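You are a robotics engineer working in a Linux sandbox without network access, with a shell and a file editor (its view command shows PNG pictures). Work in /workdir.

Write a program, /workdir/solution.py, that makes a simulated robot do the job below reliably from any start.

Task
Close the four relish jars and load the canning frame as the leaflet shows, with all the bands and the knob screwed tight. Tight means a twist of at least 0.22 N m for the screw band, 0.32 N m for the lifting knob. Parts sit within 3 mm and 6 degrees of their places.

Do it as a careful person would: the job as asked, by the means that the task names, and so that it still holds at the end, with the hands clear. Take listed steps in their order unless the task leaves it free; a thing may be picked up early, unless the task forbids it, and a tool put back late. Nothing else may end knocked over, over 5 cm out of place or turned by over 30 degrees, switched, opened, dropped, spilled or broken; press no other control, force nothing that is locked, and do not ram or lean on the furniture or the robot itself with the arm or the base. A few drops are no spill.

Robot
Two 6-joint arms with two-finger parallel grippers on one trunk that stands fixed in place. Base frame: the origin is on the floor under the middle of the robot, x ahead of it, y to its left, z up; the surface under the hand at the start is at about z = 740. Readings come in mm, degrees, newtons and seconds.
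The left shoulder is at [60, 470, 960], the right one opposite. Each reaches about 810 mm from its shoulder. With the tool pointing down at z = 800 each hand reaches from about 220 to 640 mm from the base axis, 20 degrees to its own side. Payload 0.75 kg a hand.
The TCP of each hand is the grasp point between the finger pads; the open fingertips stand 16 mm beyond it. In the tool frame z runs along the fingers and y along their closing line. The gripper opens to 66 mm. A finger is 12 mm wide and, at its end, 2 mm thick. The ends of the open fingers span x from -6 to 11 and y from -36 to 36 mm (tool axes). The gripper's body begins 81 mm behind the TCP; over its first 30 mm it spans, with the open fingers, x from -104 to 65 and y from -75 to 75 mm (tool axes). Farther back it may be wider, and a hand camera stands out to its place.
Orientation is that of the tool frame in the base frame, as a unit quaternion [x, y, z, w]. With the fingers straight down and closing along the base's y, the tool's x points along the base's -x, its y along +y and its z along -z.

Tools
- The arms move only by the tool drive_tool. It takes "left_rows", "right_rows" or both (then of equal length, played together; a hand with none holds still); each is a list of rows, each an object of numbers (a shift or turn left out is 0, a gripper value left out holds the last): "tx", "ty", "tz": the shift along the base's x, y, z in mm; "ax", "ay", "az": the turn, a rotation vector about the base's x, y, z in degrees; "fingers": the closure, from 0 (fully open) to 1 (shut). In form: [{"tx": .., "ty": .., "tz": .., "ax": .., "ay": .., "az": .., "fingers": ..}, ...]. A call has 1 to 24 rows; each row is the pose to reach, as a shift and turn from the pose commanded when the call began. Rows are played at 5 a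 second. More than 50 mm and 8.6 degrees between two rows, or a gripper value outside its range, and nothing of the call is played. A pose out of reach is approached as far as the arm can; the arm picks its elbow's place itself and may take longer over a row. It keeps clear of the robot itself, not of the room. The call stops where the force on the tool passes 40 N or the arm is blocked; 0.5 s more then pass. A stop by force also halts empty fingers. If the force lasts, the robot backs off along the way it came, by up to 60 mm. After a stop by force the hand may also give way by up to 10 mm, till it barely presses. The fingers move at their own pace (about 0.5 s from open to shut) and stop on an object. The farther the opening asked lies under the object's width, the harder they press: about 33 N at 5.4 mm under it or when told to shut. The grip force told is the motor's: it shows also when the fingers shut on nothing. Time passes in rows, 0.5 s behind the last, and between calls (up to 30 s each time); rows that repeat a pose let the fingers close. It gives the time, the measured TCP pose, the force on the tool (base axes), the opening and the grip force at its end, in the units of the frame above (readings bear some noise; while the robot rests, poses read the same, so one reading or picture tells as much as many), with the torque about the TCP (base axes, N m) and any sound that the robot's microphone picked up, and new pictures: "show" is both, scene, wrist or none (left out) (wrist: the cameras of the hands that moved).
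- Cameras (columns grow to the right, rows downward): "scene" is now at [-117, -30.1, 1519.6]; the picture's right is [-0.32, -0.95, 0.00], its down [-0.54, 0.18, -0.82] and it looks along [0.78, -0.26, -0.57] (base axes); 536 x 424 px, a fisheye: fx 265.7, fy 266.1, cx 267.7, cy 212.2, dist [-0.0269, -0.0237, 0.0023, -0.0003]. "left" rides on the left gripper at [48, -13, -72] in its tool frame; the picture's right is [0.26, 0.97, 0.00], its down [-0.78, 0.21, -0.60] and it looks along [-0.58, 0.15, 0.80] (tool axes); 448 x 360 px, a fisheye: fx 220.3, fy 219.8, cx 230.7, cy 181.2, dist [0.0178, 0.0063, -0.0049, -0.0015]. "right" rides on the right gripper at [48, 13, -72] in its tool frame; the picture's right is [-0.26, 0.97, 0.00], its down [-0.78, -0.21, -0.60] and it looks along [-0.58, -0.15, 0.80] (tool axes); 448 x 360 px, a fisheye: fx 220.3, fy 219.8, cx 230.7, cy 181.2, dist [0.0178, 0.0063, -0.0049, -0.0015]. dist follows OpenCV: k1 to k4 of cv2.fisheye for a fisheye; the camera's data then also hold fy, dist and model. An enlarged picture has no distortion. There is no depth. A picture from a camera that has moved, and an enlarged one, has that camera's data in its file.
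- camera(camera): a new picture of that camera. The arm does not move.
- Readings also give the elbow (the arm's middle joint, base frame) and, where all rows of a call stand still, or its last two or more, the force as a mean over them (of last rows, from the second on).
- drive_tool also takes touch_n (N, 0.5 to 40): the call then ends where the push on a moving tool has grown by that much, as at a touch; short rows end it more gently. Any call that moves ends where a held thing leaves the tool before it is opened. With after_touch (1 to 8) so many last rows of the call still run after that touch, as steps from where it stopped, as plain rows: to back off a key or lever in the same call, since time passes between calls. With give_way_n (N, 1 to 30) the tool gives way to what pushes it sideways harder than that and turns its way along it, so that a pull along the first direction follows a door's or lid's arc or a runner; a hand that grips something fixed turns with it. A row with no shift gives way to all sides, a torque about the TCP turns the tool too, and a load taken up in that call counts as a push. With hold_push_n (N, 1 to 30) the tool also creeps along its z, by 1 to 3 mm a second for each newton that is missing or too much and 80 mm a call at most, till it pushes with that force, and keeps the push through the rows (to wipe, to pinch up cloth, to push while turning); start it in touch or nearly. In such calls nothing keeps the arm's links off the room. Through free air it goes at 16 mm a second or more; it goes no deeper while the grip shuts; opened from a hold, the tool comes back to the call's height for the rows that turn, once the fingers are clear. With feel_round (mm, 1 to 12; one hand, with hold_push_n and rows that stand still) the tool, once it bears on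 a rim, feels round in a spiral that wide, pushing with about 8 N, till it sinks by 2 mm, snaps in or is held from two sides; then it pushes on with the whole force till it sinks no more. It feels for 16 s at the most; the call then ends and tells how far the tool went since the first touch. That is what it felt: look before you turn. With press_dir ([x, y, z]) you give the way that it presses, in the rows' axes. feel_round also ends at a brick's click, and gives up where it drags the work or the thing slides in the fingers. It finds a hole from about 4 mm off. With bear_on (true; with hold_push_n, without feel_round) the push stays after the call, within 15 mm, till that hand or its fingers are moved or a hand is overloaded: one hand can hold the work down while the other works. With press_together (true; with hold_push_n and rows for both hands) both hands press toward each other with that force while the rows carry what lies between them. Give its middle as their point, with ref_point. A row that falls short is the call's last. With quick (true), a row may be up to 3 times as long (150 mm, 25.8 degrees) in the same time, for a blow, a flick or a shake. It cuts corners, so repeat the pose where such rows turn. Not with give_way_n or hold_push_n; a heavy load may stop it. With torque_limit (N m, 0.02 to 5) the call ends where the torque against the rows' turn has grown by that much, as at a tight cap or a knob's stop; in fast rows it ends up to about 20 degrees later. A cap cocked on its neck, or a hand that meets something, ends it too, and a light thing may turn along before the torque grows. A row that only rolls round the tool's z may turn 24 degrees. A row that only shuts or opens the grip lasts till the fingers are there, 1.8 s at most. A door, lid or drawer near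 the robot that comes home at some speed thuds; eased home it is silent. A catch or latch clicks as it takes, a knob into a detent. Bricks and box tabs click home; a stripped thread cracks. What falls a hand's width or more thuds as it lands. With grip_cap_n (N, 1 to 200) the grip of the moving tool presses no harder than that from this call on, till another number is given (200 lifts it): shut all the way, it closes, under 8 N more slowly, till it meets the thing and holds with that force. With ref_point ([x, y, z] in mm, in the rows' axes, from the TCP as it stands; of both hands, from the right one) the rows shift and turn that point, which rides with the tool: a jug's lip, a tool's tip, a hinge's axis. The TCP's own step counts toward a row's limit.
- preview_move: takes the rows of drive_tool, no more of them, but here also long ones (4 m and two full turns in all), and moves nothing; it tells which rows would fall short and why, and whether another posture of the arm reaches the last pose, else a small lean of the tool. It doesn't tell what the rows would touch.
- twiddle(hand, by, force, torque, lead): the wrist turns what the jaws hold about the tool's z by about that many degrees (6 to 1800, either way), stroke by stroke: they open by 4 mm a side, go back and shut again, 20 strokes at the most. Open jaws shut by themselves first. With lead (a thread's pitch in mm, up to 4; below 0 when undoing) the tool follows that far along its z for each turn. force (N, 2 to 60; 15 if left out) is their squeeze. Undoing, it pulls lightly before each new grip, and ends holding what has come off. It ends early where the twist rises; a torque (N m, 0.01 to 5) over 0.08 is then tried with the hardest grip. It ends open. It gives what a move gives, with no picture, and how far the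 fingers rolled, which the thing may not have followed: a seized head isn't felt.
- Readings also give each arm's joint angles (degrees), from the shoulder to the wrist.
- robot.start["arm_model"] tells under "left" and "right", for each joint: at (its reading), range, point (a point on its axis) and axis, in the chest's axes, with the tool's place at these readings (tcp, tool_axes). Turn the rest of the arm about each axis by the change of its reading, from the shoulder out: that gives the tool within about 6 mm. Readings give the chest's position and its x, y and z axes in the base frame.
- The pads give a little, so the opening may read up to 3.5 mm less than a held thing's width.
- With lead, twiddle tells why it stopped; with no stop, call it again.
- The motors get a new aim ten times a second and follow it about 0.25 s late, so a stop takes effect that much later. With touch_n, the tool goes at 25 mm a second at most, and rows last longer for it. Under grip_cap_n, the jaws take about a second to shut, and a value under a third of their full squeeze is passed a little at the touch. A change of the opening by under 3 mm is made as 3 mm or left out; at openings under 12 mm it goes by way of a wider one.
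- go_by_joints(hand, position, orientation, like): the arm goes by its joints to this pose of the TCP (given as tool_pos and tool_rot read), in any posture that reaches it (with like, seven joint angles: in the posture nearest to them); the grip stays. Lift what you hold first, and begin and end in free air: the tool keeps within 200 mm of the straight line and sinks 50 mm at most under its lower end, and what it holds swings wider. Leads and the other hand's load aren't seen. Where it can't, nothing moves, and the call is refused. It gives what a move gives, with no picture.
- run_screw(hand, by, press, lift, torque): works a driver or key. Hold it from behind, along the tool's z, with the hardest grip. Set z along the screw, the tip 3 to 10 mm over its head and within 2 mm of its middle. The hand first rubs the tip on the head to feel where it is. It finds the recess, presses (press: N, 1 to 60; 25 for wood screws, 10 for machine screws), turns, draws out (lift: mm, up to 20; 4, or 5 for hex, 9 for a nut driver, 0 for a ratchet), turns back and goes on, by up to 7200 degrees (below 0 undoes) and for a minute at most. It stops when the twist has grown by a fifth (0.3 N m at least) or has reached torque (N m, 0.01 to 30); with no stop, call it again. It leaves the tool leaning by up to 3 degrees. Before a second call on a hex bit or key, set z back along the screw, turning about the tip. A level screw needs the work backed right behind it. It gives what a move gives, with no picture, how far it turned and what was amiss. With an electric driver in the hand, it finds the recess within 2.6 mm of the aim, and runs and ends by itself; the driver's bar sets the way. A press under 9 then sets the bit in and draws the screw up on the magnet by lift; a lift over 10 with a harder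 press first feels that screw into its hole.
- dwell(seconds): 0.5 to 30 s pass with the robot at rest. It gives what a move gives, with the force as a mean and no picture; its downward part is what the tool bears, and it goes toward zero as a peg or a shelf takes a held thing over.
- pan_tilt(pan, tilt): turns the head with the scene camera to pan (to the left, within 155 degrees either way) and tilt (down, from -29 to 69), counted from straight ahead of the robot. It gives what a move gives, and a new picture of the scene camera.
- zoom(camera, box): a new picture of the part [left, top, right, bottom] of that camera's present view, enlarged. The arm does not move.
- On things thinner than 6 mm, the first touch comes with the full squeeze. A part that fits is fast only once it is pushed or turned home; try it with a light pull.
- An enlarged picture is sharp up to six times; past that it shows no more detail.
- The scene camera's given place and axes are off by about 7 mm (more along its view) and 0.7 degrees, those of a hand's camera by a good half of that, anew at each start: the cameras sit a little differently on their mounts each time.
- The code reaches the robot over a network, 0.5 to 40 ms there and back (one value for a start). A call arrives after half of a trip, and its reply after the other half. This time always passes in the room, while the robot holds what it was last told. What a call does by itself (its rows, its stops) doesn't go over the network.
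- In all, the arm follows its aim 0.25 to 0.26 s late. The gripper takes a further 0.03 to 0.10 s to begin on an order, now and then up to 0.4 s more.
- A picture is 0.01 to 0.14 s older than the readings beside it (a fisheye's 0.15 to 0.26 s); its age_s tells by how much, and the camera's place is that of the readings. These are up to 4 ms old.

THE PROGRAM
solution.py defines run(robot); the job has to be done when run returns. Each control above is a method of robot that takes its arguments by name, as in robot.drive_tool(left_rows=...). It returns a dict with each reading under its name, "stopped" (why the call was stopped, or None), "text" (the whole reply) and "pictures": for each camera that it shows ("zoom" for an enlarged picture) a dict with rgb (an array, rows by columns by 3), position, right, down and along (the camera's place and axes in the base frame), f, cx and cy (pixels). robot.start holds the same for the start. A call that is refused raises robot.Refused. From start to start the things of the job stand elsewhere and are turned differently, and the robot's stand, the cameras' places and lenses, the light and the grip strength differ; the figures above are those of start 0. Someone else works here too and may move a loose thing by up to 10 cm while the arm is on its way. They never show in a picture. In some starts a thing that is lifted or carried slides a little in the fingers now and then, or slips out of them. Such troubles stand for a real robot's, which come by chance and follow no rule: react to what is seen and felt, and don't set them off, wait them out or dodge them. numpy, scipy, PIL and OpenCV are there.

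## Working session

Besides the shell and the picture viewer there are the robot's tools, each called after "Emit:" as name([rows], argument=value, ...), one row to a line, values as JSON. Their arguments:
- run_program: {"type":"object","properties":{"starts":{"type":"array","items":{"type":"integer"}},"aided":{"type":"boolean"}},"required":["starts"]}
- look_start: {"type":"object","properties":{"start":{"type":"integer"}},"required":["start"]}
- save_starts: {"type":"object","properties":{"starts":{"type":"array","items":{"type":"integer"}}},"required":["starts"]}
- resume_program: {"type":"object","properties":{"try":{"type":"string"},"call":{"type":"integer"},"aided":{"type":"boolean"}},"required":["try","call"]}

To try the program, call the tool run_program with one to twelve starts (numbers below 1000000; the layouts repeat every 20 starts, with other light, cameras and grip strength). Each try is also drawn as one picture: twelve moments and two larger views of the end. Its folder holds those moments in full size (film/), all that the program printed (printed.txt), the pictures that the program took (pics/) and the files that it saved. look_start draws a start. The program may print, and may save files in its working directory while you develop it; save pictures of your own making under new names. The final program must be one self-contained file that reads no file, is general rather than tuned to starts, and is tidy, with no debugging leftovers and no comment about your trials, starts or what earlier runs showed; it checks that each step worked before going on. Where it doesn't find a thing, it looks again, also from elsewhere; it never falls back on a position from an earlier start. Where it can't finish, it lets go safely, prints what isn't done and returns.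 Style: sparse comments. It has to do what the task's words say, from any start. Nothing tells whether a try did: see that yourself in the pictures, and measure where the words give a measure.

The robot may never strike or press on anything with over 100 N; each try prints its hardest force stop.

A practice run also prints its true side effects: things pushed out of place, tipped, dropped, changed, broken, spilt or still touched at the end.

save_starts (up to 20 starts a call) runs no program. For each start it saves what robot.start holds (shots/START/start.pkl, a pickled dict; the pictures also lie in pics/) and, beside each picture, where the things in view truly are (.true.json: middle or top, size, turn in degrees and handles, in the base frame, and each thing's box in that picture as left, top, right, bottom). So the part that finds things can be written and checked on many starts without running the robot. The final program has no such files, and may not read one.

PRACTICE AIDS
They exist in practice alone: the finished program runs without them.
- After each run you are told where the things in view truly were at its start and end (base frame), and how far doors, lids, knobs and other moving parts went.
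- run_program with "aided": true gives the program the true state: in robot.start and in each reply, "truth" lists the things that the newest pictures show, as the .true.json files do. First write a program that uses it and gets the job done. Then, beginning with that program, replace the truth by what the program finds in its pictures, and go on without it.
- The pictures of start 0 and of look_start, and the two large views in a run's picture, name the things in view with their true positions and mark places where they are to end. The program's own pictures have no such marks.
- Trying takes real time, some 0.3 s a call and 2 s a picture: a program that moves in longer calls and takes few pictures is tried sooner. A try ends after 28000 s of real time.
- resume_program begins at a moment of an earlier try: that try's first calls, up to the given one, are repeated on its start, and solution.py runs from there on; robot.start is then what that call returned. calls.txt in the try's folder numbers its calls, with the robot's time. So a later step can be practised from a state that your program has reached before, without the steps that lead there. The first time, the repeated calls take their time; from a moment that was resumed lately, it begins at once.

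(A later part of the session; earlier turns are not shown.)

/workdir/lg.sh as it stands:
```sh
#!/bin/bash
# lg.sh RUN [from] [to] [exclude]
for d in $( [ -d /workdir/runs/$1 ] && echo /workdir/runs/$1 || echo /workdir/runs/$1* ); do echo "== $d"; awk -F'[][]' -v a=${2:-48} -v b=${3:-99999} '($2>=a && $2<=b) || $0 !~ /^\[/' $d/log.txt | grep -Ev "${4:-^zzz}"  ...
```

Emit:
run_program(starts=[100,101,103,105,106,107,109,111,112,114,115,118], aided=true)

```text
start 100: the program ran to its end; ended at 397 s after 220 calls; force stops 0; side effects: jar is still touched; picture: runs/075_start100/film.png
truly, at the start (base frame, mm): canning frame base middle [576.0, -3.0, 799.0], turned -94.0 degrees; jar spacer plate middle [566.0, 228.0, 765.0], turned 8.0 degrees; corn relish jar middle [646.0, 394.0, 778.0], turned 3.0 degrees; sealing ring middle [405.0, 196.0, 746.0], turned -91.0 degrees; jar lid middle [409.0, -175.0, 746.0], turned -101.0 degrees; corn relish jar middle [524.0, 381.0, 778.0], turned -29.0 degrees; sealing ring middle [401.0, 89.0, 747.0], turned -90.0 degrees; jar lid middle [419.0, -286.0, 746.0], turned -86.0 degrees; corn relish jar middle [420.0, 412.0, 778.0], turned -178.0 degrees; sealing ring middle [429.0, -4.0, 750.0], turned -94.0 degrees; jar lid middle [654.0, -450.0, 746.0], turned 117.0 degrees; corn relish jar middle [729.0, 354.0, 778.0], turned 92.0 degrees; sealing ring middle [407.0, -88.0, 746.0], turned -92.0 degrees; jar lid middle [399.0, -519.0, 746.0], turned -151.0 degrees; hold-down cross middle [618.0, -231.0, 749.0], turned -93.0 degrees; screw band middle [499.0, -150.0, 749.0], turned 108.0 degrees
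truly, at the end (base frame, mm): canning frame base middle [550.0, 228.0, 799.0], turned -95.0 degrees; jar spacer plate middle [550.0, 228.0, 771.0], turned -5.0 degrees; corn relish jar middle [646.0, 394.0, 778.0], turned 3.0 degrees; sealing ring middle [405.0, 196.0, 746.0], turned -91.0 degrees; jar lid middle [409.0, -175.0, 746.0], turned -101.0 degrees; corn relish jar middle [512.0, 268.0, 818.0], turned -15.0 degrees; sealing ring middle [401.0, 89.0, 747.0], turned -90.0 degrees; jar lid middle [419.0, -286.0, 746.0], turned -86.0 degrees; corn relish jar middle [420.0, 412.0, 778.0], turned -178.0 degrees; sealing ring middle [429.0, -4.0, 750.0], turned -94.0 degrees; jar lid middle [654.0, -450.0, 746.0], turned 117.0 degrees; sealing ring middle [407.0, -88.0, 746.0], turned -92.0 degrees; jar lid middle [399.0, -519.0, 746.0], turned -151.0 degrees; hold-down cross middle [618.0, -231.0, 749.0], turned -93.0 degrees; screw band middle [499.0, -150.0, 749.0], turned 108.0 degrees; screw band middle [492.0, -279.0, 749.0], turned 80.0 degrees
136 trouble stopped in row 23 (left hand): the held thing left the tool; the commanded pose is now the measured one
161 trouble injected drop
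210 trouble there is no free spot for the jar
211 trouble there is no free spot for the jar
212 trouble there is no free spot for the jar
213 trouble there is no free spot for the jar
214 trouble there is no free spot for the jar
215 trouble there is no free spot for the jar
216 trouble there is no free spot for the jar
217 trouble there is no free spot for the jar
218 trouble there is no free spot for the jar
219 trouble there is no free spot for the jar
220 trouble there is no free spot for the jar
 self.free_hand(arm)
    ~~~~~~~~~~~~~~^^^^^
  File "solution.py", line 2230, in free_hand
    self.set_down(arm)
    ~~~~~~~~~~~~~^^^^^
  File "solution.py", line 1630, in set_down
    raise Trouble(f"there is no free spot for the {part.kind}")
<run_path>.Trouble: there is no free spot for the jar

last plate1 real 917

start 101: the program ran to its end; ended at 2744 s after 2009 calls; force stops 0; side effects: none; picture: runs/075_start101/film.png
truly, at the start (base frame, mm): canning frame base middle [569.0, -65.0, 799.0], turned 173.0 degrees; jar spacer plate middle [606.0, 143.0, 765.0], turned -91.0 degrees; corn relish jar middle [685.0, 301.0, 778.0], turned 83.0 degrees; sealing ring middle [453.0, 145.0, 746.0], turned -110.0 degrees; jar lid middle [406.0, -210.0, 746.0], turned 161.0 degrees; corn relish jar middle [556.0, 288.0, 778.0], turned 78.0 degrees; sealing ring middle [404.0, 22.0, 748.0], turned -88.0 degrees; jar lid middle [602.0, -497.0, 746.0], turned 77.0 degrees; corn relish jar middle [557.0, 378.0, 778.0], turned 162.0 degrees; sealing ring middle [419.0, -42.0, 750.0], turned -90.0 degrees; jar lid middle [404.0, -369.0, 746.0], turned -84.0 degrees; corn relish jar middle [461.0, 252.0, 778.0], turned 85.0 degrees; sealing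 ring middle [426.0, -136.0, 747.0], turned -87.0 degrees; jar lid middle [474.0, -460.0, 746.0], turned -26.0 degrees; hold-down cross middle [628.0, -252.0, 749.0], turned -96.0 degrees; screw band middle [508.0, -225.0, 749.0], turned 78.0 degrees
truly, at the end (base frame, mm): canning frame base middle [468.0, 312.0, 799.0], turned -171.0 degrees; jar spacer plate middle [468.0, 312.0, 771.0], turned -81.0 degrees; corn relish jar middle [502.0, 359.0, 784.0], turned -74.0 degrees; sealing ring middle [421.0, 347.0, 820.0], turned 57.0 degrees; jar lid middle [421.0, 347.0, 822.0], turned -38.0 degrees; corn relish jar middle [433.0, 265.0, 784.0], turned -103.0 degrees; sealing ring middle [503.0, 359.0, 820.0], turned -3.0 degrees; corn relish jar middle [514.0, 278.0, 784.0], turned -167.0 degrees; sealing ring middle [434.0, 265.0, 820.0], turned 138.0 degrees; jar lid middle [503.0, 359.0, 822.0], turned 170.0 degrees; corn relish jar middle [421.0, 346.0, 784.0], turned -101.0 degrees; sealing ring middle [514.0, 278.0, 820.0], turned 101.0 degrees; jar lid middle [434.0, 265.0, 822.0], turned -152.0 degrees; hold-down cross middle [468.0, 312.0, 839.0], turned -81.0 degrees; screw band middle [421.0, 346.0, 821.0], turned 145.0 degrees; screw band middle [433.0, 265.0, 821.0], turned 57.0 degrees
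96 trouble a pose is out of reach
129 trouble a pose is out of reach
301 trouble injected drop
426 trouble the base is not where it was
1373 trouble injected drop
1439 trouble the band is not where it was
last knob1 real 4342

start 103: the program ran to its end; ended at 2548 s after 1998 calls; force stops 0; side effects: none; picture: runs/075_start103/film.png
truly, at the start (base frame, mm): canning frame base middle [614.0, 28.0, 799.0], turned -91.0 degrees; jar spacer plate middle [606.0, 242.0, 765.0], turned -96.0 degrees; corn relish jar middle [742.0, 272.0, 778.0], turned 84.0 degrees; sealing ring middle [422.0, 270.0, 742.0], turned -91.0 degrees; jar lid middle [412.0, -107.0, 746.0], turned -50.0 degrees; corn relish jar middle [523.0, 503.0, 778.0], turned 55.0 degrees; sealing ring middle [430.0, 163.0, 750.0], turned -91.0 degrees; jar lid middle [410.0, -211.0, 746.0], turned -44.0 degrees; corn relish jar middle [631.0, 430.0, 778.0], turned 70.0 degrees; sealing ring middle [463.0, 65.0, 742.0], turned -94.0 degrees; jar lid middle [425.0, -310.0, 746.0], turned 160.0 degrees; corn relish jar middle [428.0, 436.0, 778.0], turned -165.0 degrees; sealing ring middle [425.0, -22.0, 750.0], turned -86.0 degrees; jar lid middle [629.0, -325.0, 746.0], turned 93.0 degrees; hold-down cross middle [621.0, -144.0, 749.0], turned -89.0 degrees; screw band middle [497.0, -114.0, 749.0], turned 76.0 degrees
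truly, at the end (base frame, mm): canning frame base middle [520.0, 414.0, 799.0], turned -91.0 degrees; jar spacer plate middle [520.0, 414.0, 771.0], turned -91.0 degrees; sealing ring middle [481.0, 455.0, 820.0], turned 99.0 degrees; jar lid middle [481.0, 456.0, 822.0], turned 172.0 degrees; corn relish jar middle [478.0, 374.0, 784.0], turned -129.0 degrees; sealing ring middle [563.0, 455.0, 820.0], turned 142.0 degrees; jar lid middle [564.0, 454.0, 822.0], turned -155.0 degrees; corn relish jar middle [561.0, 373.0, 784.0], turned 162.0 degrees; sealing ring middle [478.0, 374.0, 820.0], turned 36.0 degrees; jar lid middle [479.0, 374.0, 822.0], turned 0.0 degrees; corn relish jar middle [481.0, 455.0, 784.0], turned -3.0 degrees; sealing ring middle [561.0, 373.0, 820.0], turned 84.0 degrees; jar lid middle [561.0, 373.0, 822.0], turned -49.0 degrees; hold-down cross middle [521.0, 414.0, 839.0], turned -1.0 degrees; screw band middle [481.0, 455.0, 821.0], turned 160.0 degrees; screw band middle [564.0, 455.0, 821.0], turned -138.0 degrees
92 trouble injected drop
294 trouble injected drop
657 trouble the ring is not where it was
last knob1 real 3978

start 105: the program ran to its end; ended at 814 s after 612 calls; force stops 0; side effects: none; picture: runs/075_start105/film.png
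truly, at the start (base frame, mm): canning frame base middle [577.0, 134.0, 799.0], turned -98.0 degrees; jar spacer plate middle [595.0, 333.0, 765.0], turned -93.0 degrees; corn relish jar middle [641.0, 476.0, 778.0], turned 145.0 degrees; sealing ring middle [426.0, 301.0, 750.0], turned -91.0 degrees; jar lid middle [595.0, -231.0, 746.0], turned -33.0 degrees; corn relish jar middle [609.0, 600.0, 778.0], turned 152.0 degrees; sealing ring middle [427.0, 223.0, 750.0], turned -89.0 degrees; jar lid middle [411.0, -31.0, 746.0], turned -126.0 degrees; corn relish jar middle [429.0, 390.0, 778.0], turned -114.0 degrees; sealing ring middle [423.0, 158.0, 750.0], turned -93.0 degrees; jar lid middle [597.0, -331.0, 746.0], turned 40.0 degrees; corn relish jar middle [542.0, 483.0, 778.0], turned -174.0 degrees; sealing ring middle [404.0, 77.0, 748.0], turned -93.0 degrees; jar lid middle [412.0, -176.0, 746.0], turned 177.0 degrees; hold-down cross middle [626.0, -102.0, 749.0], turned -93.0 degrees; screw band middle [498.0, -18.0, 749.0], turned 79.0 degrees
truly, at the end (base frame, mm): canning frame base middle [551.0, 321.0, 799.0], turned -75.0 degrees; jar spacer plate middle [550.0, 321.0, 771.0], turned -75.0 degrees; corn relish jar middle [601.0, 292.0, 784.0], turned 34.0 degrees; sealing ring middle [447.0, 454.0, 742.0], turned -25.0 degrees; jar lid middle [595.0, -231.0, 746.0], turned -33.0 degrees; corn relish jar middle [580.0, 371.0, 784.0], turned 150.0 degrees; sealing ring middle [427.0, 223.0, 750.0], turned -89.0 degrees; jar lid middle [411.0, -31.0, 746.0], turned -126.0 degrees; corn relish jar middle [523.0, 270.0, 784.0], turned -88.0 degrees; sealing ring middle [423.0, 158.0, 750.0], turned -93.0 degrees; jar lid middle [597.0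, -331.0, 746.0], turned 40.0 degrees; corn relish jar middle [500.0, 349.0, 784.0], turned -167.0 degrees; jar lid middle [412.0, -176.0, 746.0], turned 177.0 degrees; hold-down cross middle [626.0, -102.0, 749.0], turned -93.0 degrees; screw band middle [498.0, -18.0, 749.0], turned 79.0 degrees; screw band middle [512.0, -108.0, 749.0], turned 98.0 degrees
173 trouble the jar is not where it was
283 trouble the base is not where it was
308 trouble injected drop
430 trouble injected drop
475 trouble the ring is not where it was
485 trouble the ring is not where it was
495 trouble the ring is not where it was
505 trouble the ring is not where it was
515 trouble the ring is not where it was
525 trouble the ring is not where it was
535 trouble the ring is not where it was
545 trouble the ring is not where it was
555 trouble the ring is not where it was
567 trouble the ring is not where it was
600 trouble the ring is not where it was
612 trouble the ring is not where it was
last jar4 real 1253

start 106: the program ran to its end; ended at 4706 s after 2562 calls; force stops 0; side effects: rack knob on the floor; picture: runs/075_start106/film.png
truly, at the start (base frame, mm): canning frame base middle [555.0, 20.0, 799.0], turned -90.0 degrees; jar spacer plate middle [544.0, 227.0, 765.0], turned 175.0 degrees; corn relish jar middle [636.0, 394.0, 778.0], turned -29.0 degrees; sealing ring middle [390.0, 213.0, 750.0], turned -89.0 degrees; jar lid middle [388.0, -134.0, 746.0], turned -91.0 degrees; corn relish jar middle [477.0, 398.0, 778.0], turned 1.0 degrees; sealing ring middle [375.0, 126.0, 750.0], turned -82.0 degrees; jar lid middle [362.0, -239.0, 746.0], turned -165.0 degrees; corn relish jar middle [411.0, 490.0, 778.0], turned 105.0 degrees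; sealing ring middle [373.0, 52.0, 750.0], turned -85.0 degrees; jar lid middle [510.0, -285.0, 746.0], turned -144.0 degrees; corn relish jar middle [393.0, 302.0, 778.0], turned 44.0 degrees; sealing ring middle [370.0, -25.0, 750.0], turned -91.0 degrees; jar lid middle [401.0, -463.0, 746.0], turned -76.0 degrees; hold-down cross middle [575.0, -162.0, 749.0], turned -92.0 degrees; screw band middle [455.0, -115.0, 749.0], turned 90.0 degrees
truly, at the end (base frame, mm): canning frame base middle [507.0, 361.0, 799.0], turned -92.0 degrees; jar spacer plate middle [506.0, 361.0, 771.0], turned 177.0 degrees; corn relish jar middle [549.0, 399.0, 784.0], turned 136.0 degrees; jar lid middle [546.0, 317.0, 822.0], turned 121.0 degrees; corn relish jar middle [467.0, 403.0, 784.0], turned 135.0 degrees; jar lid middle [468.0, 403.0, 822.0], turned 15.0 degrees; corn relish jar middle [546.0, 317.0, 784.0], turned -135.0 degrees; jar lid middle [549.0, 399.0, 822.0], turned 53.0 degrees; corn relish jar middle [463.0, 321.0, 784.0], turned -64.0 degrees; jar lid middle [463.0, 321.0, 822.0], turned 145.0 degrees; hold-down cross middle [507.0, 361.0, 839.0], turned -3.0 degrees; screw band middle [546.0, 317.0, 821.0], turned 179.0 degrees; screw band middle [467.0, 403.0, 821.0], turned 175.0 degrees; screw band middle [549.0, 399.0, 821.0], turned -52.0 degrees; screw band middle [463.0, 321.0, 821.0], turned 137.0 degrees; napkin middle [307.0, -678.0, 758.0], its own corners [[349.0, -656.0, 741.0], [403.0, -716.0, 741.0], [323.0, -767.0, 741.0], [196.0, -590.0, 741.0]], 29% lying open
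192 trouble injected drop
1635 trouble injected drop
1722 trouble the knob is not where it was
1799 trouble the knob is not where it was
1876 trouble the knob is not where it was
1953 trouble the knob is not where it was
2065 trouble a knob is missing
2105 trouble the knob is not where it was
2182 trouble the knob is not where it was
2255 trouble the knob is not where it was
2367 trouble a knob is missing
2407 trouble the knob is not where it was
2485 trouble the knob is not where it was
2562 trouble the knob is not where it was
lambda half: self.look(arm, part, half, 3 + half / 4))
                                                        ~~~~~~~~~^^^^^^^^^^^^^^^^^^^^^^^^^^^^^^^
  File "solution.py", line 1264, in look
    raise Trouble(f"the {root.kind} is not where it was")
<run_path>.Trouble: the knob is not where it was

last cross1 real 7006

start 107: the program ran to its end; ended at 4348 s after 2516 calls; force stops 0; side effects: rack knob on the floor; picture: runs/075_start107/film.png
truly, at the start (base frame, mm): canning frame base middle [582.0, 68.0, 799.0], turned -109.0 degrees; jar spacer plate middle [612.0, 299.0, 765.0], turned -87.0 degrees; corn relish jar middle [737.0, 431.0, 778.0], turned -175.0 degrees; sealing ring middle [439.0, 318.0, 742.0], turned -87.0 degrees; jar lid middle [395.0, -87.0, 746.0], turned 64.0 degrees; corn relish jar middle [437.0, 517.0, 778.0], turned 26.0 degrees; sealing ring middle [447.0, 227.0, 748.0], turned -88.0 degrees; jar lid middle [492.0, -294.0, 746.0], turned 84.0 degrees; corn relish jar middle [442.0, 405.0, 778.0], turned 39.0 degrees; sealing ring middle [408.0, 110.0, 749.0], turned -87.0 degrees; jar lid middle [420.0, -264.0, 746.0], turned -74.0 degrees; corn relish jar middle [679.0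, 532.0, 778.0], turned -92.0 degrees; sealing ring middle [403.0, 6.0, 746.0], turned -95.0 degrees; jar lid middle [443.0, -389.0, 746.0], turned -91.0 degrees; hold-down cross middle [628.0, -132.0, 749.0], turned -85.0 degrees; screw band middle [723.0, -309.0, 749.0], turned 158.0 degrees
truly, at the end (base frame, mm): canning frame base middle [533.0, 475.0, 799.0], turned -113.0 degrees; jar spacer plate middle [533.0, 474.0, 771.0], turned -113.0 degrees; corn relish jar middle [555.0, 421.0, 784.0], turned -149.0 degrees; jar lid middle [511.0, 528.0, 822.0], turned -88.0 degrees; corn relish jar middle [479.0, 454.0, 784.0], turned 163.0 degrees; jar lid middle [555.0, 421.0, 822.0], turned -95.0 degrees; corn relish jar middle [511.0, 527.0, 784.0], turned 163.0 degrees; jar lid middle [479.0, 454.0, 822.0], turned 120.0 degrees; corn relish jar middle [587.0, 498.0, 784.0], turned 94.0 degrees; hold-down cross middle [534.0, 475.0, 839.0], turned -23.0 degrees; screw band middle [555.0, 421.0, 821.0], turned -98.0 degrees; screw band middle [511.0, 527.0, 821.0], turned -142.0 degrees; screw band middle [479.0, 454.0, 821.0], turned -72.0 degrees; screw band middle [587.0, 498.0, 821.0], turned 179.0 degrees; canning leaflet middle [757.0, 50.0, 891.0], turned -91.0 degrees; napkin middle [357.0, -628.0, 758.0], its own corners [[398.0, -606.0, 741.0], [453.0, -666.0, 741.0], [372.0, -717.0, 741.0], [246.0, -540.0, 741.0]], 29% lying open
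269 trouble injected drop
496 trouble stopped in row 16 (left hand): the held thing left the tool; the commanded pose is now the measured one
1673 trouble stopped in row 11 (right hand): the held thing left the tool; the commanded pose is now the measured one
1835 trouble injected drop
1888 trouble the fingers missed the knob
1955 trouble stopped in row 20 (left hand): the held thing left the tool; the commanded pose is now the measured one
2059 trouble a knob is missing
2082 trouble the knob is not where it was
2186 trouble a knob is missing
2209 trouble the knob is not where it was
2265 trouble the knob is not where it was
2275 trouble the knob is not where it was
2285 trouble the knob is not where it was
2389 trouble a knob is missing
2412 trouble the knob is not where it was
2516 trouble a knob is missing
last knob real 6672

start 109: the program ran to its end; ended at 198 s after 104 calls; force stops 0; side effects: none; picture: runs/075_start109/film.png
truly, at the start (base frame, mm): canning frame base middle [584.0, -16.0, 799.0], turned -95.0 degrees; jar spacer plate middle [606.0, 176.0, 765.0], turned -89.0 degrees; corn relish jar middle [701.0, 411.0, 778.0], turned -49.0 degrees; sealing ring middle [442.0, 209.0, 746.0], turned -91.0 degrees; jar lid middle [430.0, -381.0, 746.0], turned -112.0 degrees; corn relish jar middle [460.0, 327.0, 778.0], turned -12.0 degrees; sealing ring middle [447.0, 82.0, 748.0], turned -92.0 degrees; jar lid middle [413.0, -300.0, 746.0], turned 52.0 degrees; corn relish jar middle [471.0, 440.0, 778.0], turned -162.0 degrees; sealing ring middle [424.0, 15.0, 750.0], turned -85.0 degrees; jar lid middle [718.0, -506.0, 746.0], turned 117.0 degrees; corn relish jar middle [585.0, 425.0, 778.0], turned -91.0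 degrees; sealing ring middle [425.0, -52.0, 750.0], turned -93.0 degrees; jar lid middle [598.0, -494.0, 746.0], turned 34.0 degrees; hold-down cross middle [631.0, -220.0, 749.0], turned -91.0 degrees; screw band middle [414.0, -168.0, 749.0], turned 52.0 degrees
truly, at the end (base frame, mm): canning frame base middle [584.0, -16.0, 799.0], turned -95.0 degrees; jar spacer plate middle [595.0, 41.0, 810.0], turned -98.0 degrees; corn relish jar middle [701.0, 411.0, 778.0], turned -49.0 degrees; sealing ring middle [442.0, 209.0, 746.0], turned -91.0 degrees; jar lid middle [430.0, -381.0, 746.0], turned -112.0 degrees; corn relish jar middle [460.0, 327.0, 778.0], turned -12.0 degrees; sealing ring middle [447.0, 82.0, 748.0], turned -92.0 degrees; jar lid middle [413.0, -300.0, 746.0], turned 52.0 degrees; corn relish jar middle [471.0, 440.0, 778.0], turned -162.0 degrees; sealing ring middle [424.0, 15.0, 750.0], turned -85.0 degrees; jar lid middle [718.0, -506.0, 746.0], turned 117.0 degrees; corn relish jar middle [585.0, 425.0, 778.0], turned -91.0 degrees; sealing ring middle [425.0, -52.0, 750.0], turned -93.0 degrees; jar lid middle [598.0, -494.0, 746.0], turned 34.0 degrees; hold-down cross middle [631.0, -220.0, 749.0], turned -91.0 degrees; screw band middle [414.0, -168.0, 749.0], turned 52.0 degrees
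80 trouble injected drop
82 trouble a pose is out of reach
84 trouble a pose is out of reach
86 trouble a pose is out of reach
88 trouble a pose is out of reach
90 trouble a pose is out of reach
92 trouble a pose is out of reach
94 trouble a pose is out of reach
96 trouble a pose is out of reach
98 trouble a pose is out of reach
100 trouble a pose is out of reach
102 trouble a pose is out of reach
104 trouble a pose is out of reach
^^^^^^^^^^^^^^^^^^^^^^^^^^^^^^^^^^^^^^^^^^^
  File "solution.py", line 2410, in drive
    try: return _drive(s,*a,**k)
                ~~~~~~^^^^^^^^^^
  File "solution.py", line 832, in drive
    raise Trouble(reply["stopped"] or "a pose is out of reach")
<run_path>.Trouble: a pose is out of reach

last begun real 449

start 111: the program ran to its end; ended at 3788 s after 3722 calls; force stops 0; side effects: jar band is still touched; picture: runs/075_start111/film.png
truly, at the start (base frame, mm): canning frame base middle [497.0, -33.0, 799.0], turned -91.0 degrees; jar spacer plate middle [494.0, 204.0, 765.0], turned -98.0 degrees; corn relish jar middle [599.0, 361.0, 778.0], turned 7.0 degrees; sealing ring middle [346.0, 191.0, 746.0], turned -85.0 degrees; jar lid middle [351.0, -257.0, 746.0], turned 1.0 degrees; corn relish jar middle [512.0, 387.0, 778.0], turned 40.0 degrees; sealing ring middle [305.0, 79.0, 748.0], turned -85.0 degrees; jar lid middle [308.0, -166.0, 746.0], turned 59.0 degrees; corn relish jar middle [349.0, 320.0, 778.0], turned 98.0 degrees; sealing ring middle [325.0, 2.0, 750.0], turned -92.0 degrees; jar lid middle [326.0, -511.0, 746.0], turned -37.0 degrees; corn relish jar middle [372.0, 407.0, 778.0], turned -90.0 degrees; sealing ring middle [302.0, -81.0, 747.0], turned -92.0 degrees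; jar lid middle [540.0, -452.0, 746.0], turned -59.0 degrees; hold-down cross middle [530.0, -230.0, 749.0], turned -90.0 degrees; screw band middle [309.0, -384.0, 749.0], turned 157.0 degrees
truly, at the end (base frame, mm): canning frame base middle [478.0, 333.0, 799.0], turned -96.0 degrees; jar spacer plate middle [478.0, 332.0, 771.0], turned -6.0 degrees; corn relish jar middle [524.0, 368.0, 784.0], turned 152.0 degrees; sealing ring middle [432.0, 297.0, 820.0], turned 38.0 degrees; jar lid middle [516.0, 285.0, 822.0], turned 107.0 degrees; corn relish jar middle [516.0, 285.0, 784.0], turned 29.0 degrees; sealing ring middle [516.0, 285.0, 820.0], turned -116.0 degrees; jar lid middle [432.0, 296.0, 822.0], turned -112.0 degrees; corn relish jar middle [432.0, 296.0, 784.0], turned -74.0 degrees; jar lid middle [525.0, 368.0, 822.0], turned 54.0 degrees; corn relish jar middle [443.0, 377.0, 784.0], turned -87.0 degrees; jar lid middle [444.0, 377.0, 822.0], turned 4.0 degrees; hold-down cross middle [530.0, -230.0, 749.0], turned -90.0 degrees; screw band middle [309.0, -384.0, 749.0], turned 157.0 degrees; screw band middle [517.0, 283.0, 852.0], turned 141.0 degrees; screw band middle [432.0, 296.0, 821.0], turned 174.0 degrees
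97 trouble injected drop
310 trouble injected drop
586 trouble stopped in row 3 (left hand): the held thing left the tool; the commanded pose is now the measured one
1148 trouble injected drop
1364 trouble the band does not go in
1590 trouble the band does not go in
1801 trouble the band does not go in
2023 trouble the band does not go in
2231 trouble the band does not go in
2454 trouble the band does not go in
2670 trouble the band does not go in
2880 trouble the band does not go in
3091 trouble the band does not go in
3301 trouble the band does not go in
3516 trouble the band does not go in
3722 trouble the band does not go in
last band1 real 6141

start 112: the program ran to its end; ended at 773 s after 600 calls; force stops 0; side effects: none; picture: runs/075_start112/film.png
truly, at the start (base frame, mm): canning frame base middle [492.0, -42.0, 799.0], turned -93.0 degrees; jar spacer plate middle [502.0, 187.0, 765.0], turned -88.0 degrees; corn relish jar middle [562.0, 329.0, 778.0], turned 175.0 degrees; sealing ring middle [361.0, 185.0, 746.0], turned -116.0 degrees; jar lid middle [333.0, -177.0, 746.0], turned 1.0 degrees; corn relish jar middle [454.0, 447.0, 778.0], turned -49.0 degrees; sealing ring middle [320.0, 98.0, 750.0], turned -87.0 degrees; jar lid middle [287.0, -306.0, 746.0], turned -123.0 degrees; corn relish jar middle [312.0, 342.0, 778.0], turned -8.0 degrees; sealing ring middle [325.0, 9.0, 750.0], turned -90.0 degrees; jar lid middle [379.0, -378.0, 746.0], turned -6.0 degrees; corn relish jar middle [453.0, 338.0, 778.0], turned 142.0 degrees; sealing ring middle [332.0, -96.0, 747.0], turned -86.0 degrees; jar lid middle [329.0, -459.0, 746.0], turned -23.0 degrees; hold-down cross middle [530.0, -230.0, 749.0], turned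 -90.0 degrees; screw band middle [413.0, -201.0, 749.0], turned 75.0 degrees
truly, at the end (base frame, mm): canning frame base middle [489.0, 324.0, 799.0], turned -132.0 degrees; jar spacer plate middle [488.0, 323.0, 771.0], turned 138.0 degrees; corn relish jar middle [546.0, 324.0, 784.0], turned -169.0 degrees; sealing ring middle [430.0, 319.0, 820.0], turned -99.0 degrees; jar lid middle [333.0, -177.0, 746.0], turned 1.0 degrees; corn relish jar middle [491.0, 267.0, 784.0], turned -124.0 degrees; sealing ring middle [491.0, 268.0, 820.0], turned -30.0 degrees; jar lid middle [287.0, -306.0, 746.0], turned -123.0 degrees; corn relish jar middle [430.0, 319.0, 784.0], turned -5.0 degrees; jar lid middle [379.0, -378.0, 746.0], turned -6.0 degrees; corn relish jar middle [487.0, 381.0, 784.0], turned 88.0 degrees; jar lid middle [329.0, -459.0, 746.0], turned -23.0 degrees; hold-down cross middle [530.0, -230.0, 749.0], turned -90.0 degrees; screw band middle [413.0, -201.0, 749.0], turned 75.0 degrees; screw band middle [487.0, -348.0, 749.0], turned -152.0 degrees; screw band middle [588.0, -455.0, 749.0], turned 145.0 degrees
95 trouble injected drop
192 trouble injected drop
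345 trouble the base is not where it was
390 trouble stopped in row 4 (left hand): the held thing left the tool; the commanded pose is now the measured one
529 trouble the left arm has no way there
537 trouble the left arm has no way there
544 trouble the left arm has no way there
551 trouble the left arm has no way there
558 trouble the left arm has no way there
565 trouble the left arm has no way there
572 trouble the left arm has no way there
579 trouble the left arm has no way there
586 trouble the left arm has no way there
593 trouble the left arm has no way there
600 trouble the left arm has no way there
g)
    ~~~~~~~~~~~^^^^^^^^^^^^^^^^^
  File "solution.py", line 1521, in travel
    way = self.way_to(arm, T, arm.points(max(arm.gap, opening or 0)))
  File "solution.py", line 1514, in way_to
    raise Trouble(f"the {arm.side} arm has no way there")
<run_path>.Trouble: the left arm has no way there

last ring2 real 1277

start 114: the program ran to its end; ended at 1217 s after 696 calls; force stops 0; side effects: none; picture: runs/075_start114/film.png
truly, at the start (base frame, mm): canning frame base middle [468.0, -80.0, 799.0], turned 0.0 degrees; jar spacer plate middle [490.0, 124.0, 765.0], turned -94.0 degrees; corn relish jar middle [597.0, 274.0, 778.0], turned 43.0 degrees; sealing ring middle [330.0, 102.0, 750.0], turned -88.0 degrees; jar lid middle [312.0, -287.0, 746.0], turned -6.0 degrees; corn relish jar middle [341.0, 358.0, 778.0], turned 94.0 degrees; sealing ring middle [325.0, 37.0, 750.0], turned -90.0 degrees; jar lid middle [484.0, -397.0, 746.0], turned -88.0 degrees; corn relish jar middle [310.0, 195.0, 778.0], turned -71.0 degrees; sealing ring middle [306.0, -51.0, 749.0], turned -90.0 degrees; jar lid middle [296.0, -371.0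, 746.0], turned -169.0 degrees; corn relish jar middle [585.0, 395.0, 778.0], turned 98.0 degrees; sealing ring middle [301.0, -144.0, 746.0], turned -96.0 degrees; jar lid middle [324.0, -525.0, 746.0], turned 102.0 degrees; hold-down cross middle [530.0, -288.0, 749.0], turned -92.0 degrees; screw band middle [407.0, -222.0, 749.0], turned 75.0 degrees
truly, at the end (base frame, mm): canning frame base middle [461.0, 328.0, 799.0], turned -1.0 degrees; jar spacer plate middle [460.0, 327.0, 771.0], turned 179.0 degrees; corn relish jar middle [500.0, 285.0, 784.0], turned 83.0 degrees; sealing ring middle [467.0, 314.0, 798.0], turned 127.0 degrees; jar lid middle [312.0, -287.0, 746.0], turned -6.0 degrees; corn relish jar middle [419.0, 369.0, 784.0], turned 46.0 degrees; sealing ring middle [325.0, 37.0, 750.0], turned -90.0 degrees; jar lid middle [484.0, -397.0, 746.0], turned -88.0 degrees; corn relish jar middle [419.0, 286.0, 784.0], turned -27.0 degrees; sealing ring middle [306.0, -51.0, 749.0], turned -90.0 degrees; jar lid middle [296.0, -371.0, 746.0], turned -169.0 degrees; corn relish jar middle [502.0, 366.0, 784.0], turned 168.0 degrees; sealing ring middle [301.0, -144.0, 746.0], turned -96.0 degrees; jar lid middle [324.0, -525.0, 746.0], turned 102.0 degrees; hold-down cross middle [530.0, -288.0, 749.0], turned -92.0 degrees; screw band middle [407.0, -222.0, 749.0], turned 75.0 degrees
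96 trouble injected drop
203 trouble injected drop
434 trouble stopped in row 1 (left hand): the held thing left the tool; the commanded pose is now the measured one
461 trouble the fingers missed the ring
488 trouble the fingers missed the ring
515 trouble the fingers missed the ring
542 trouble the fingers missed the ring
568 trouble the fingers missed the ring
594 trouble the fingers missed the ring
612 trouble the ring is not where it was
630 trouble the ring is not where it was
646 trouble the ring is not where it was
662 trouble the ring is not where it was
680 trouble the ring is not where it was
696 trouble the ring is not where it was
lambda half: self.look(arm, part, half, 3 + half / 4))
                                                        ~~~~~~~~~^^^^^^^^^^^^^^^^^^^^^^^^^^^^^^^
  File "solution.py", line 1264, in look
    raise Trouble(f"the {root.kind} is not where it was")
<run_path>.Trouble: the ring is not where it was

last jar4 real 1919

start 115: the program ran to its end; ended at 2463 s after 1805 calls; force stops 0; side effects: none; picture: runs/075_start115/film.png
truly, at the start (base frame, mm): canning frame base middle [558.0, 29.0, 799.0], turned -3.0 degrees; jar spacer plate middle [612.0, 235.0, 765.0], turned -90.0 degrees; corn relish jar middle [700.0, 446.0, 778.0], turned 152.0 degrees; sealing ring middle [477.0, 267.0, 742.0], turned -108.0 degrees; jar lid middle [412.0, -85.0, 746.0], turned -159.0 degrees; corn relish jar middle [590.0, 387.0, 778.0], turned 171.0 degrees; sealing ring middle [407.0, 137.0, 749.0], turned -86.0 degrees; jar lid middle [431.0, -168.0, 746.0], turned -2.0 degrees; corn relish jar middle [442.0, 459.0, 778.0], turned -57.0 degrees; sealing ring middle [425.0, 59.0, 750.0], turned -90.0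 degrees; jar lid middle [398.0, -258.0, 746.0], turned 1.0 degrees; corn relish jar middle [470.0, 351.0, 778.0], turned 117.0 degrees; sealing ring middle [421.0, -10.0, 750.0], turned -92.0 degrees; jar lid middle [473.0, -462.0, 746.0], turned 159.0 degrees; hold-down cross middle [617.0, -159.0, 749.0], turned -86.0 degrees; screw band middle [505.0, -115.0, 749.0], turned 90.0 degrees
truly, at the end (base frame, mm): canning frame base middle [494.0, 425.0, 799.0], turned 0.0 degrees; jar spacer plate middle [494.0, 425.0, 771.0], turned -90.0 degrees; sealing ring middle [452.0, 384.0, 820.0], turned 55.0 degrees; jar lid middle [452.0, 467.0, 822.0], turned 20.0 degrees; corn relish jar middle [452.0, 384.0, 784.0], turned -17.0 degrees; sealing ring middle [453.0, 467.0, 820.0], turned 131.0 degrees; jar lid middle [533.0, 386.0, 822.0], turned -153.0 degrees; corn relish jar middle [534.0, 385.0, 784.0], turned -159.0 degrees; sealing ring middle [533.0, 386.0, 820.0], turned 48.0 degrees; jar lid middle [534.0, 466.0, 822.0], turned -91.0 degrees; corn relish jar middle [453.0, 467.0, 784.0], turned -87.0 degrees; sealing ring middle [535.0, 466.0, 820.0], turned 140.0 degrees; jar lid middle [452.0, 384.0, 822.0], turned 68.0 degrees; hold-down cross middle [494.0, 425.0, 839.0], turned -1.0 degrees; screw band middle [453.0, 467.0, 821.0], turned 169.0 degrees; screw band middle [534.0, 385.0, 821.0], turned -176.0 degrees
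189 trouble injected drop
502 trouble injected drop
1553 trouble injected drop
last knob1 real 4130

start 118: the program ran to its end; ended at 2278 s after 1817 calls; force stops 1, the hardest at 40 N; side effects: none; picture: runs/075_start118/film.png
truly, at the start (base frame, mm): canning frame base middle [567.0, -32.0, 799.0], turned -87.0 degrees; jar spacer plate middle [580.0, 192.0, 765.0], turned 115.0 degrees; corn relish jar middle [743.0, 244.0, 778.0], turned -1.0 degrees; sealing ring middle [425.0, 165.0, 750.0], turned -90.0 degrees; jar lid middle [406.0, -282.0, 746.0], turned -119.0 degrees; corn relish jar middle [559.0, 394.0, 778.0], turned -73.0 degrees; sealing ring middle [404.0, 92.0, 748.0], turned -95.0 degrees; jar lid middle [400.0, -189.0, 746.0], turned -60.0 degrees; corn relish jar middle [703.0, 435.0, 778.0], turned -170.0 degrees; sealing ring middle [425.0, 9.0, 750.0], turned -90.0 degrees; jar lid middle [529.0, -365.0, 746.0], turned -109.0 degrees; corn relish jar middle [452.0, 395.0, 778.0], turned -117.0 degrees; sealing ring middle [409.0, -95.0, 746.0], turned -80.0 degrees; jar lid middle [549.0, -516.0, 746.0], turned 84.0 degrees; hold-down cross middle [629.0, -225.0, 749.0], turned -92.0 degrees; screw band middle [501.0, -165.0, 749.0], turned 87.0 degrees
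truly, at the end (base frame, mm): canning frame base middle [542.0, 398.0, 799.0], turned -90.0 degrees; jar spacer plate middle [542.0, 397.0, 771.0], turned 0.0 degrees; sealing ring middle [501.0, 438.0, 820.0], turned 50.0 degrees; jar lid middle [502.0, 358.0, 822.0], turned 11.0 degrees; corn relish jar middle [501.0, 357.0, 784.0], turned 94.0 degrees; sealing ring middle [502.0, 358.0, 820.0], turned 19.0 degrees; jar lid middle [501.0, 438.0, 822.0], turned 58.0 degrees; corn relish jar middle [583.0, 357.0, 784.0], turned -32.0 degrees; sealing ring middle [583.0, 357.0, 820.0], turned 18.0 degrees; jar lid middle [583.0, 357.0, 822.0], turned 77.0 degrees; corn relish jar middle [501.0, 438.0, 784.0], turned 24.0 degrees; sealing ring middle [585.0, 439.0, 820.0], turned 100.0 degrees; hold-down cross middle [543.0, 397.0, 839.0], turned -90.0 degrees; screw band middle [501.0, 438.0, 821.0], turned 154.0 degrees; screw band middle [501.0, 357.0, 821.0], turned 140.0 degrees; screw band middle [583.0, 357.0, 821.0], turned 176.0 degrees
347 trouble injected drop
last knob1 real 3779
```

```bash
cd /workdir; ./lg.sh 075_start100 120 212 'JUDGE|^ '; ./lg.sh 075_start109 70 86 'JUDGE|^ '
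```

```text
== /workdir/runs/075_start100
[123] m plate 0.17 [3.2 -1.9 -4.9 -1. ] err [5.5 1.6 -4.9] yaw -42.5
[123] m plate 0.17 [0.9 -1. -1.4 2.6] err [3.5 2.7 -1.4] tilt 1/0 yaw -31.9
[123] m plate 0.17 [2.7 -1.2 -1.1 3. ] err [5. 2.9 -1.1] tilt 1/0 yaw -24.5
[123] m plate 0.22 [0.3 -0.4 1.5 -1.3] err [2.4 3.5 1.5] tilt 1/0 yaw -21.8
[123] m plate 0.83 [0.5 0.4 1. 13.9] err [3. 4. 1.] yaw 0.4
[123] m plate 0.84 [0.5 0.4 1. 6.9] err [3. 4. 1.] yaw 0.4
[123] m plate 0.84 [0.5 0.4 1. -0.1] err [3. 4. 1.] yaw 0.4
[123] m plate 0.83 [0.5 0.4 1. -7.1] err [3. 4. 1.] yaw 0.4
[123] m plate 0.83 [0.5 0.4 1. -14.1] err [3. 4. 1.] yaw 0.4
[123] m plate 0.20 [-0.4 0.3 3.2 -4. ] err [2. 4.5 3.2] tilt 2/0 yaw 17.5
[123] m plate 0.18 [3.8 -2.9 -3.8 2.6] err [5.6 1.2 -3.8] tilt 2/0 yaw 31.1
[123] m plate 0.16 [2. -1.5 -2. -2. ] err [4.1 2.3 -2. ] tilt 1/0 yaw 33.5
[123] m plate 0.16 [2.8 -1.2 -3.7 -1.2] err [5.2 2.3 -3.7] yaw 41.3
[123] m plate 0.84 [-0.1 0.6 1. -0.1] err [3. 4. 1.] yaw 0.4
[123] sits plate [0.1 -0.1 0.1] [0.3 0.2]
[123] plate yaw 0.51
[123] CHECKPOINT plate1 clock 205.4 real 487
[123] drag [560.7 26. 740. ] [-10. 230. 0.] left G(-45,30,0,0) [array([-10., 230., 0.])]
[125] m base 0.91 [-0.4 0.1 1.1 -0.3] err [3.5 4.2 1.1] yaw 0.1
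[127] m base 0.81 [-0.1 -0.2 1. -0. ] err [3.3 4.1 1. ] yaw 0.1
[133] at grasp base G(-45,30,0,0) [-0.6 0.3 -1.6] [1.9 -0.9 1.7]
[136] STOP stopped in row 23 (left hand): the held thing left the tool; the commanded pose is now the md one None
[136] TEXT stopped in row 23 (left hand): the held thing left the tool; the commanded pose is now the md one
[136] TROUBLE stopped in row 23 (left hand): the held thing left the tool; the commanded pose is now the md one ['place_jar', 'drag', 'move', 'follow', 'follow', 'drive', 'drive']
[144] stock [1, 4, 4, 1, 4, 1, 4, 1]
[144] fetch jar [528.9 385.5 740. ] left True G(-15,0,0,0)
[147] m jar 0.83 [-0.4 0.3 0.1 -2.9] err [4.6 4.6 -0.4]
[149] m jar 0.84 [-0. -0.4 0.8 -1.3] err [4.5 4.3 0.3]
[156] at grasp jar G(-15,0,0,0) [-0.4 0.2 0.2] [1.1 0. 1.6]
[159] grip jar 0.79 [0.5 0.5 1.6 -0. ] err [4.5 3.5 1.2] [2.1 0.5 58.6]
[159] grip jar 0.78 [0.5 0.4 1.6 0. ] err [4.5 3.5 1.2] [2.1 0.5 58.6]
[161] INJECT jar [-43.5 65.2 52.6] 7/11
[161] TROUBLE injected drop ['place_jar', 'bring', 'sight_from', 'travel', 'follow']
[169] set down jar [-1. 0. -8.8] [-2.7 0.1 1.2]
[177] stock [1, 3, 4, 1, 4, 1, 4, 1]
[184] HUNT jar [512. 461.3 777.5] 0.28 [388.9 441.8 766.3] tilt 38 err [-12.7 15.6 17.8] tilt 38/0
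[190] stock [1, 3, 4, 1, 4, 1, 4, 1]
[197] HUNT jar [519.1 270.6 789.2] 0.88 [517. 298.3 769.7] tilt 50 err [3.8 3.7 0.8] tilt 50/50
[197] fetch jar [517. 298.3 769.7] left False Grasp(facing=np.float64(-94.48663828841056), lean=10, roll=180, side=0)
[200] m jar 0.91 [0.3 0.1 -0.4 0.8] err [4.1 3.8 0.3] tilt 50/50
[202] m jar 0.89 [0.1 -0. 0.2 0.8] err [4.2 3.7 0.5] tilt 50/50
[207] at grasp jar Grasp(facing=np.float64(-94.48663828841056), lean=10, roll=180, side=0) [-0.4 0.4 -0.3] [-0.6 0.4 1. ]
[210] grip jar 0.81 [-0. -0. 0.8 -0.1] err [4.1 3.4 1.4] tilt 51/50 [-38.8 -0.1 34.5]
[210] grip jar 0.82 [-0. -0. 0.8 -0.1] err [4.1 3.4 1.4] tilt 51/50 [-38.8 -0.1 34.5]
[210] TROUBLE there is no free spot for the jar ['place_jar', 'fetch', 'set_down']
[211] TROUBLE there is no free spot for the jar ['free_hand', 'set_down']
[212] TROUBLE there is no free spot for the jar ['free_hand', 'set_down']
<run_path>.Trouble: there is no free spot for the jar

== /workdir/runs/075_start109
[75] at grasp plate G(-45,40,180,0) [-0.1 -0.3 0. ] [-2.7 -0.1 1.9]
[78] grip plate 0.68 [0. -1.1 1.2 -0.5] err [-3.8 7.1 1.3] tilt 1/0 yaw 0.1 [-20.8 0.8 40.4]
[78] grip plate 0.68 [0. -1.1 1.2 -0.5] err [-3.8 7.1 1.3] tilt 1/0 yaw 0.1 [-20.8 0.8 40.4]
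[80] INJECT plate [-19.1 66.4 136.9] 19/22
[80] TROUBLE injected drop ['place_plate', 'bring', 'sight_from', 'travel', 'follow']
[82] TEXT 7.9, 1265.0] left joints allow a turn about the tool's z of: [350.0, 0.0] chest position: [0.1, 0.0, 959.9] chest axes: [[1.0, 0.0, 0.0], [0.0, 1.0, 0.0], [0.0, 0.0, 1.0]] head pan
[82] TROUBLE a pose is out of reach ['free_hand', 'set_down', 'travel', 'follow', 'follow', 'drive', 'drive']
[84] TEXT 8.0, 1264.9] left joints allow a turn about the tool's z of: [350.0, 0.0] chest position: [0.1, 0.0, 959.9] chest axes: [[1.0, 0.0, 0.0], [0.0, 1.0, 0.0], [0.0, 0.0, 1.0]] head pan
[84] TROUBLE a pose is out of reach ['free_hand', 'set_down', 'travel', 'follow', 'follow', 'drive', 'drive']
[86] TEXT 8.0, 1264.9] left joints allow a turn about the tool's z of: [350.0, 0.0] chest position: [0.1, 0.0, 959.9] chest axes: [[1.0, 0.0, 0.0], [0.0, 1.0, 0.0], [0.0, 0.0, 1.0]] head pan
[86] TROUBLE a pose is out of reach ['free_hand', 'set_down', 'travel', 'follow', 'follow', 'drive', 'drive']
<run_path>.Trouble: a pose is out of reach
```

```bash
cd /workdir; ./lg.sh 075_start112 335 540 'JUDGE|^ |peck|home|at grasp' | tail -60; cat tr.py dbg.py
```

```text
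[365] grip ring 0.97 [-2.3 1.1 0.3 -0. ] err [4.2 3.1 1.6] tilt 9/11 [3.7 22.7 15.6]
[373] set down ring [0.9 -1. -4.7] [-5.5 3.1 13.3]
[376] fetch ring [394.9 194.2 740. ] left True G(-30,0,0,-1)
[378] m ring 0.98 [0.6 0.3 -0.3 -0. ] err [4.4 2.5 -0.3] tilt 1/0
[380] m ring 0.98 [-0.2 -0.6 1. -0. ] err [4.2 1.9 0.7] tilt 2/0
[389] grip ring 0.97 [0.7 0.9 1. 0. ] err [4.4 2.3 0.8] tilt 2/0 [3.4 -20.5 14.7]
[389] grip ring 0.97 [0.7 0.9 0.5 0. ] err [4.5 2.2 0.4] tilt 3/0 [3.4 -20.6 15.2]
[390] STOP stopped in row 4 (left hand): the held thing left the tool; the commanded pose is now the md one None
[390] TEXT stopped in row 4 (left hand): the held thing left the tool; the commanded pose is now the md one
[390] TROUBLE stopped in row 4 (left hand): the held thing left the tool; the commanded pose is now the md one ['place_ring', 'bring', 'sight_from', 'travel', 'follow', 'follow', 'drive', 'd
[398] stock [1, 4, 4, 1, 4, 1, 4, 1]
[398] fetch ring [382.1 199.7 741.8] left True G(-45,0,0,1)
[401] m ring 1.00 [0.8 -0.4 -1.7 0. ] err [4.3 2.2 0.1] tilt 1/0
[403] m ring 0.99 [0.4 -0.4 0.8 0. ] err [4.8 1.8 0.9] tilt 1/0
[412] grip ring 1.00 [0.8 0.9 -1. 0. ] err [5.8 2.7 -0.4] tilt 2/1 [3.1 22.9 17. ]
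[412] grip ring 1.00 [0.6 0.8 -0.4 -0. ] err [5.5 2.6 0.2] tilt 2/1 [3.2 22.6 16.4]
[414] grip ring 0.97 [0.2 -0.2 -0.4 -0. ] err [4.7 4.6 -1.8] tilt 7/10 [2.9 22.7 17.4]
[414] grip ring 0.97 [0.4 -0.1 -1.5 -0. ] err [4.9 4.8 -2.8] tilt 7/10 [2.8 23.2 18.4]
[415] m jar 0.80 [-0. 0.1 -0.5 0. ] err [4.2 3.9 -1. ] | held 0.99 [0.1 -0. -0.1] err [4.8 4.6 -1.8] tilt 7/10
[417] m jar 0.84 [0.1 -0.1 -0.2 -1.4] err [4.4 3.6 -0.7] | held 0.99 [-0.3 0.1 0.3] err [4.3 3.7 -1.6] tilt 8/10
[431] ring down [-0.4 0. -0.3] [1. -1. 1.3]
[436] m ring 0.73 [-0.7 -0.9 0.3 -0. ] err [3.6 3.8 0.3] tilt 1/0
[436] m ring 0.73 [0.3 0.1 0.3 -0. ] err [3.6 3.8 0.3] tilt 1/0
[436] sits ring [-0.5 -0.4 -0.2] [0.5 0.2]
[436] CHECKPOINT ring1 clock 605.4 real 1065
[436] fetch ring [322.6 101.9 746.7] left True G(-90,0,0,-1)
[438] m ring 0.99 [0.4 -0.3 2.3 0. ] err [4.2 1.4 1. ] tilt 2/0
[440] m ring 0.99 [-0.7 0.4 -0.5 -0. ] err [3.5 1.8 0.5] tilt 2/0
[449] grip ring 1.00 [0.4 -0.1 2. 0. ] err [3.9 1.2 1.6] tilt 3/2 [3. -21.2 13.6]
[449] grip ring 1.00 [0.4 -0.1 2. 0. ] err [3.9 1.2 1.5] tilt 3/2 [3. -21.2 13.7]
[452] grip ring 0.99 [-0. 0.7 0.4 -0. ] err [3.6 3.8 1.6] tilt 8/8 [3.4 -20.6 13.3]
[452] grip ring 0.99 [-0. 0.7 0.4 -0. ] err [3.6 3.8 1.6] tilt 8/8 [3.4 -20.6 13.3]
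[453] m jar 0.71 [0.4 0.3 0.2 0. ] err [3.7 4.1 -0.3] | held 0.96 [0.2 0. -0.1] err [3.8 3.8 1.5] tilt 8/8
[455] m jar 0.50 [0.2 -0.7 0.2 -1.1] err [4. 3.5 -0.3] | held 0.95 [-0.2 0.1 0.4] err [3.7 3.4 1.7] tilt 9/8
[463] ring down [-0.4 0.2 -0.3] [0.5 0.6 3.3]
[468] m ring 0.96 [0.6 1.4 0.6 -0. ] err [4.5 3.9 0.6] tilt 1/0
[468] m ring 0.92 [-0.4 0.5 0.6 0. ] err [4.5 3.9 0.6] tilt 1/0
[468] sits ring [-0.1 0.5 -0.1] [1.1 0.4]
[468] CHECKPOINT ring2 clock 639.2 real 1108
[468] fetch ring [329. 11.6 745.1] left False G(-180,25,180,-1)
[470] m ring 0.99 [0.6 0.1 3.8 0. ] err [4.7 2.6 0.8] tilt 6/0
[472] m ring 0.99 [-0.2 -0.2 0.4 0. ] err [4.6 2.5 1.3] tilt 7/0
[483] grip ring 1.00 [-3.2 0.9 0.4 0.1] err [4.8 2.4 1.8] tilt 14/1 [-0.1 -20.7 16.6]
[483] grip ring 1.00 [-3.3 0.8 0.1 0.1] err [4.7 2.4 1.5] tilt 15/1 [-0.2 -20.8 17. ]
[491] set down ring [-0.2 0.7 -4.8] [-6. 6.5 10.7]
[495] fetch ring [388.6 70.1 740. ] left True G(-45,0,0,1)
[497] m ring 1.00 [-0.1 0. 0.9 -0. ] err [5.4 2.2 0.9] tilt 1/0
[499] m ring 1.00 [-0.2 -0.3 0.1 0. ] err [5.2 1.9 1.1] tilt 1/0
[507] grip ring 1.00 [0.5 1.4 -1. 0. ] err [5.7 2.9 -0.1] tilt 3/0 [2.9 23. 17. ]
[507] grip ring 1.00 [0.3 1.3 -0.4 0. ] err [5.4 2.8 0.5] tilt 3/0 [3. 22.7 16.5]
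[510] grip ring 0.97 [0. -0.3 -0.4 -0. ] err [4.1 5. -1.9] tilt 7/10 [2.8 22.8 17.4]
[510] grip ring 0.97 [0. -0.3 -0.5 -0. ] err [4.1 5.1 -2. ] tilt 7/10 [2.8 22.8 17.6]
[511] m jar 0.81 [0.5 0.6 -0.5 0.1] err [3.9 5.1 -1. ] | held 0.90 [0.2 0.2 -0.3] err [4.3 5.2 -2.2] tilt 7/10
[513] m jar 0.71 [0.1 -0.7 -0.3 -0.2] err [4. 4.4 -0.8] | held 0.96 [-0.1 0. 0.7] err [4.2 4.7 -2.2] tilt 8/10
[526] ring down [-0.5 -0.3 0.3] [1.7 -0.5 1.9]
[529] TROUBLE the left arm has no way there ['check_ring', 'view_from_above', 'move_near', 'travel', 'way_to']
[536] stock [1, 4, 4, 1, 4, 1, 4, 1]
[537] TROUBLE the left arm has no way there ['check_ring', 'view_from_above', 'move_near', 'travel', 'way_to']
<run_path>.Trouble: the left arm has no way there

import sys,glob,pickle,numpy as np
np.set_printoptions(precision=1,suppress=True,linewidth=220,sign=' ',floatmode='fixed')
def load(run):
    run=sorted(glob.glob('/workdir/runs/*'))[-1] if run=='-' else sorted(glob.glob(f'/workdir/runs/{run}*'))[0]
    f=open(run+'/trace.pkl','rb'); T=[]
    try:
        while True: T.append(pickle.load(f))
    except EOFError: return T
if __name__=='__main__':
    a,b=int(sys.argv[2]),int(sys.argv[3])
    for d in load(sys.argv[1]):
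        if a<=d['n']<=b:
            st=[s for s in d['stack'] if s not in('drive','call','nudge','follow','<lambda>')]
            print(d['n'],st[-1][:7].ljust(7),d['at'],'F',d['force'],'lag',(d['qc']-d['q']+d['sag']),f"Mz {d['moment'][2]:.2f} gap {d['gap']:.0f}")
import sys,glob,cv2,numpy as np
run=sys.argv[1] if sys.argv[1]!='-' else sorted(glob.glob('/workdir/runs/*'))[-1]
if not run.startswith('/'): run=sorted(glob.glob(f'/workdir/runs/{run}*'))[0]
fs=sorted(glob.glob(run+'/dbg/*.jpg')); sel=sys.argv[2] if len(sys.argv)>2 else 'True'
fs=[f for f in fs if eval(sel,dict(n=int(f.split('/')[-1][:4]),t=f.split('/')[-1][5:-4]))]
c=int(sys.argv[3]) if len(sys.argv)>3 else 4; S=int(sys.argv[4]) if len(sys.argv)>4 else 400
fs=fs[:24]; M=np.zeros((S*((len(fs)+c-1)//c),S*min(c,len(fs)),3),np.uint8)
for k,f in enumerate(fs):
    i=cv2.imread(f); s=S/max(i.shape[:2]); i=cv2.resize(i,None,fx=s,fy=s,interpolation=cv2.INTER_AREA if s<1 else cv2.INTER_CUBIC)[:S,:S]
    M[k//c*S:k//c*S+i.shape[0],k%c*S:k%c*S+i.shape[1]]=i
cv2.imwrite('/workdir/tmp/a.png',M)
```

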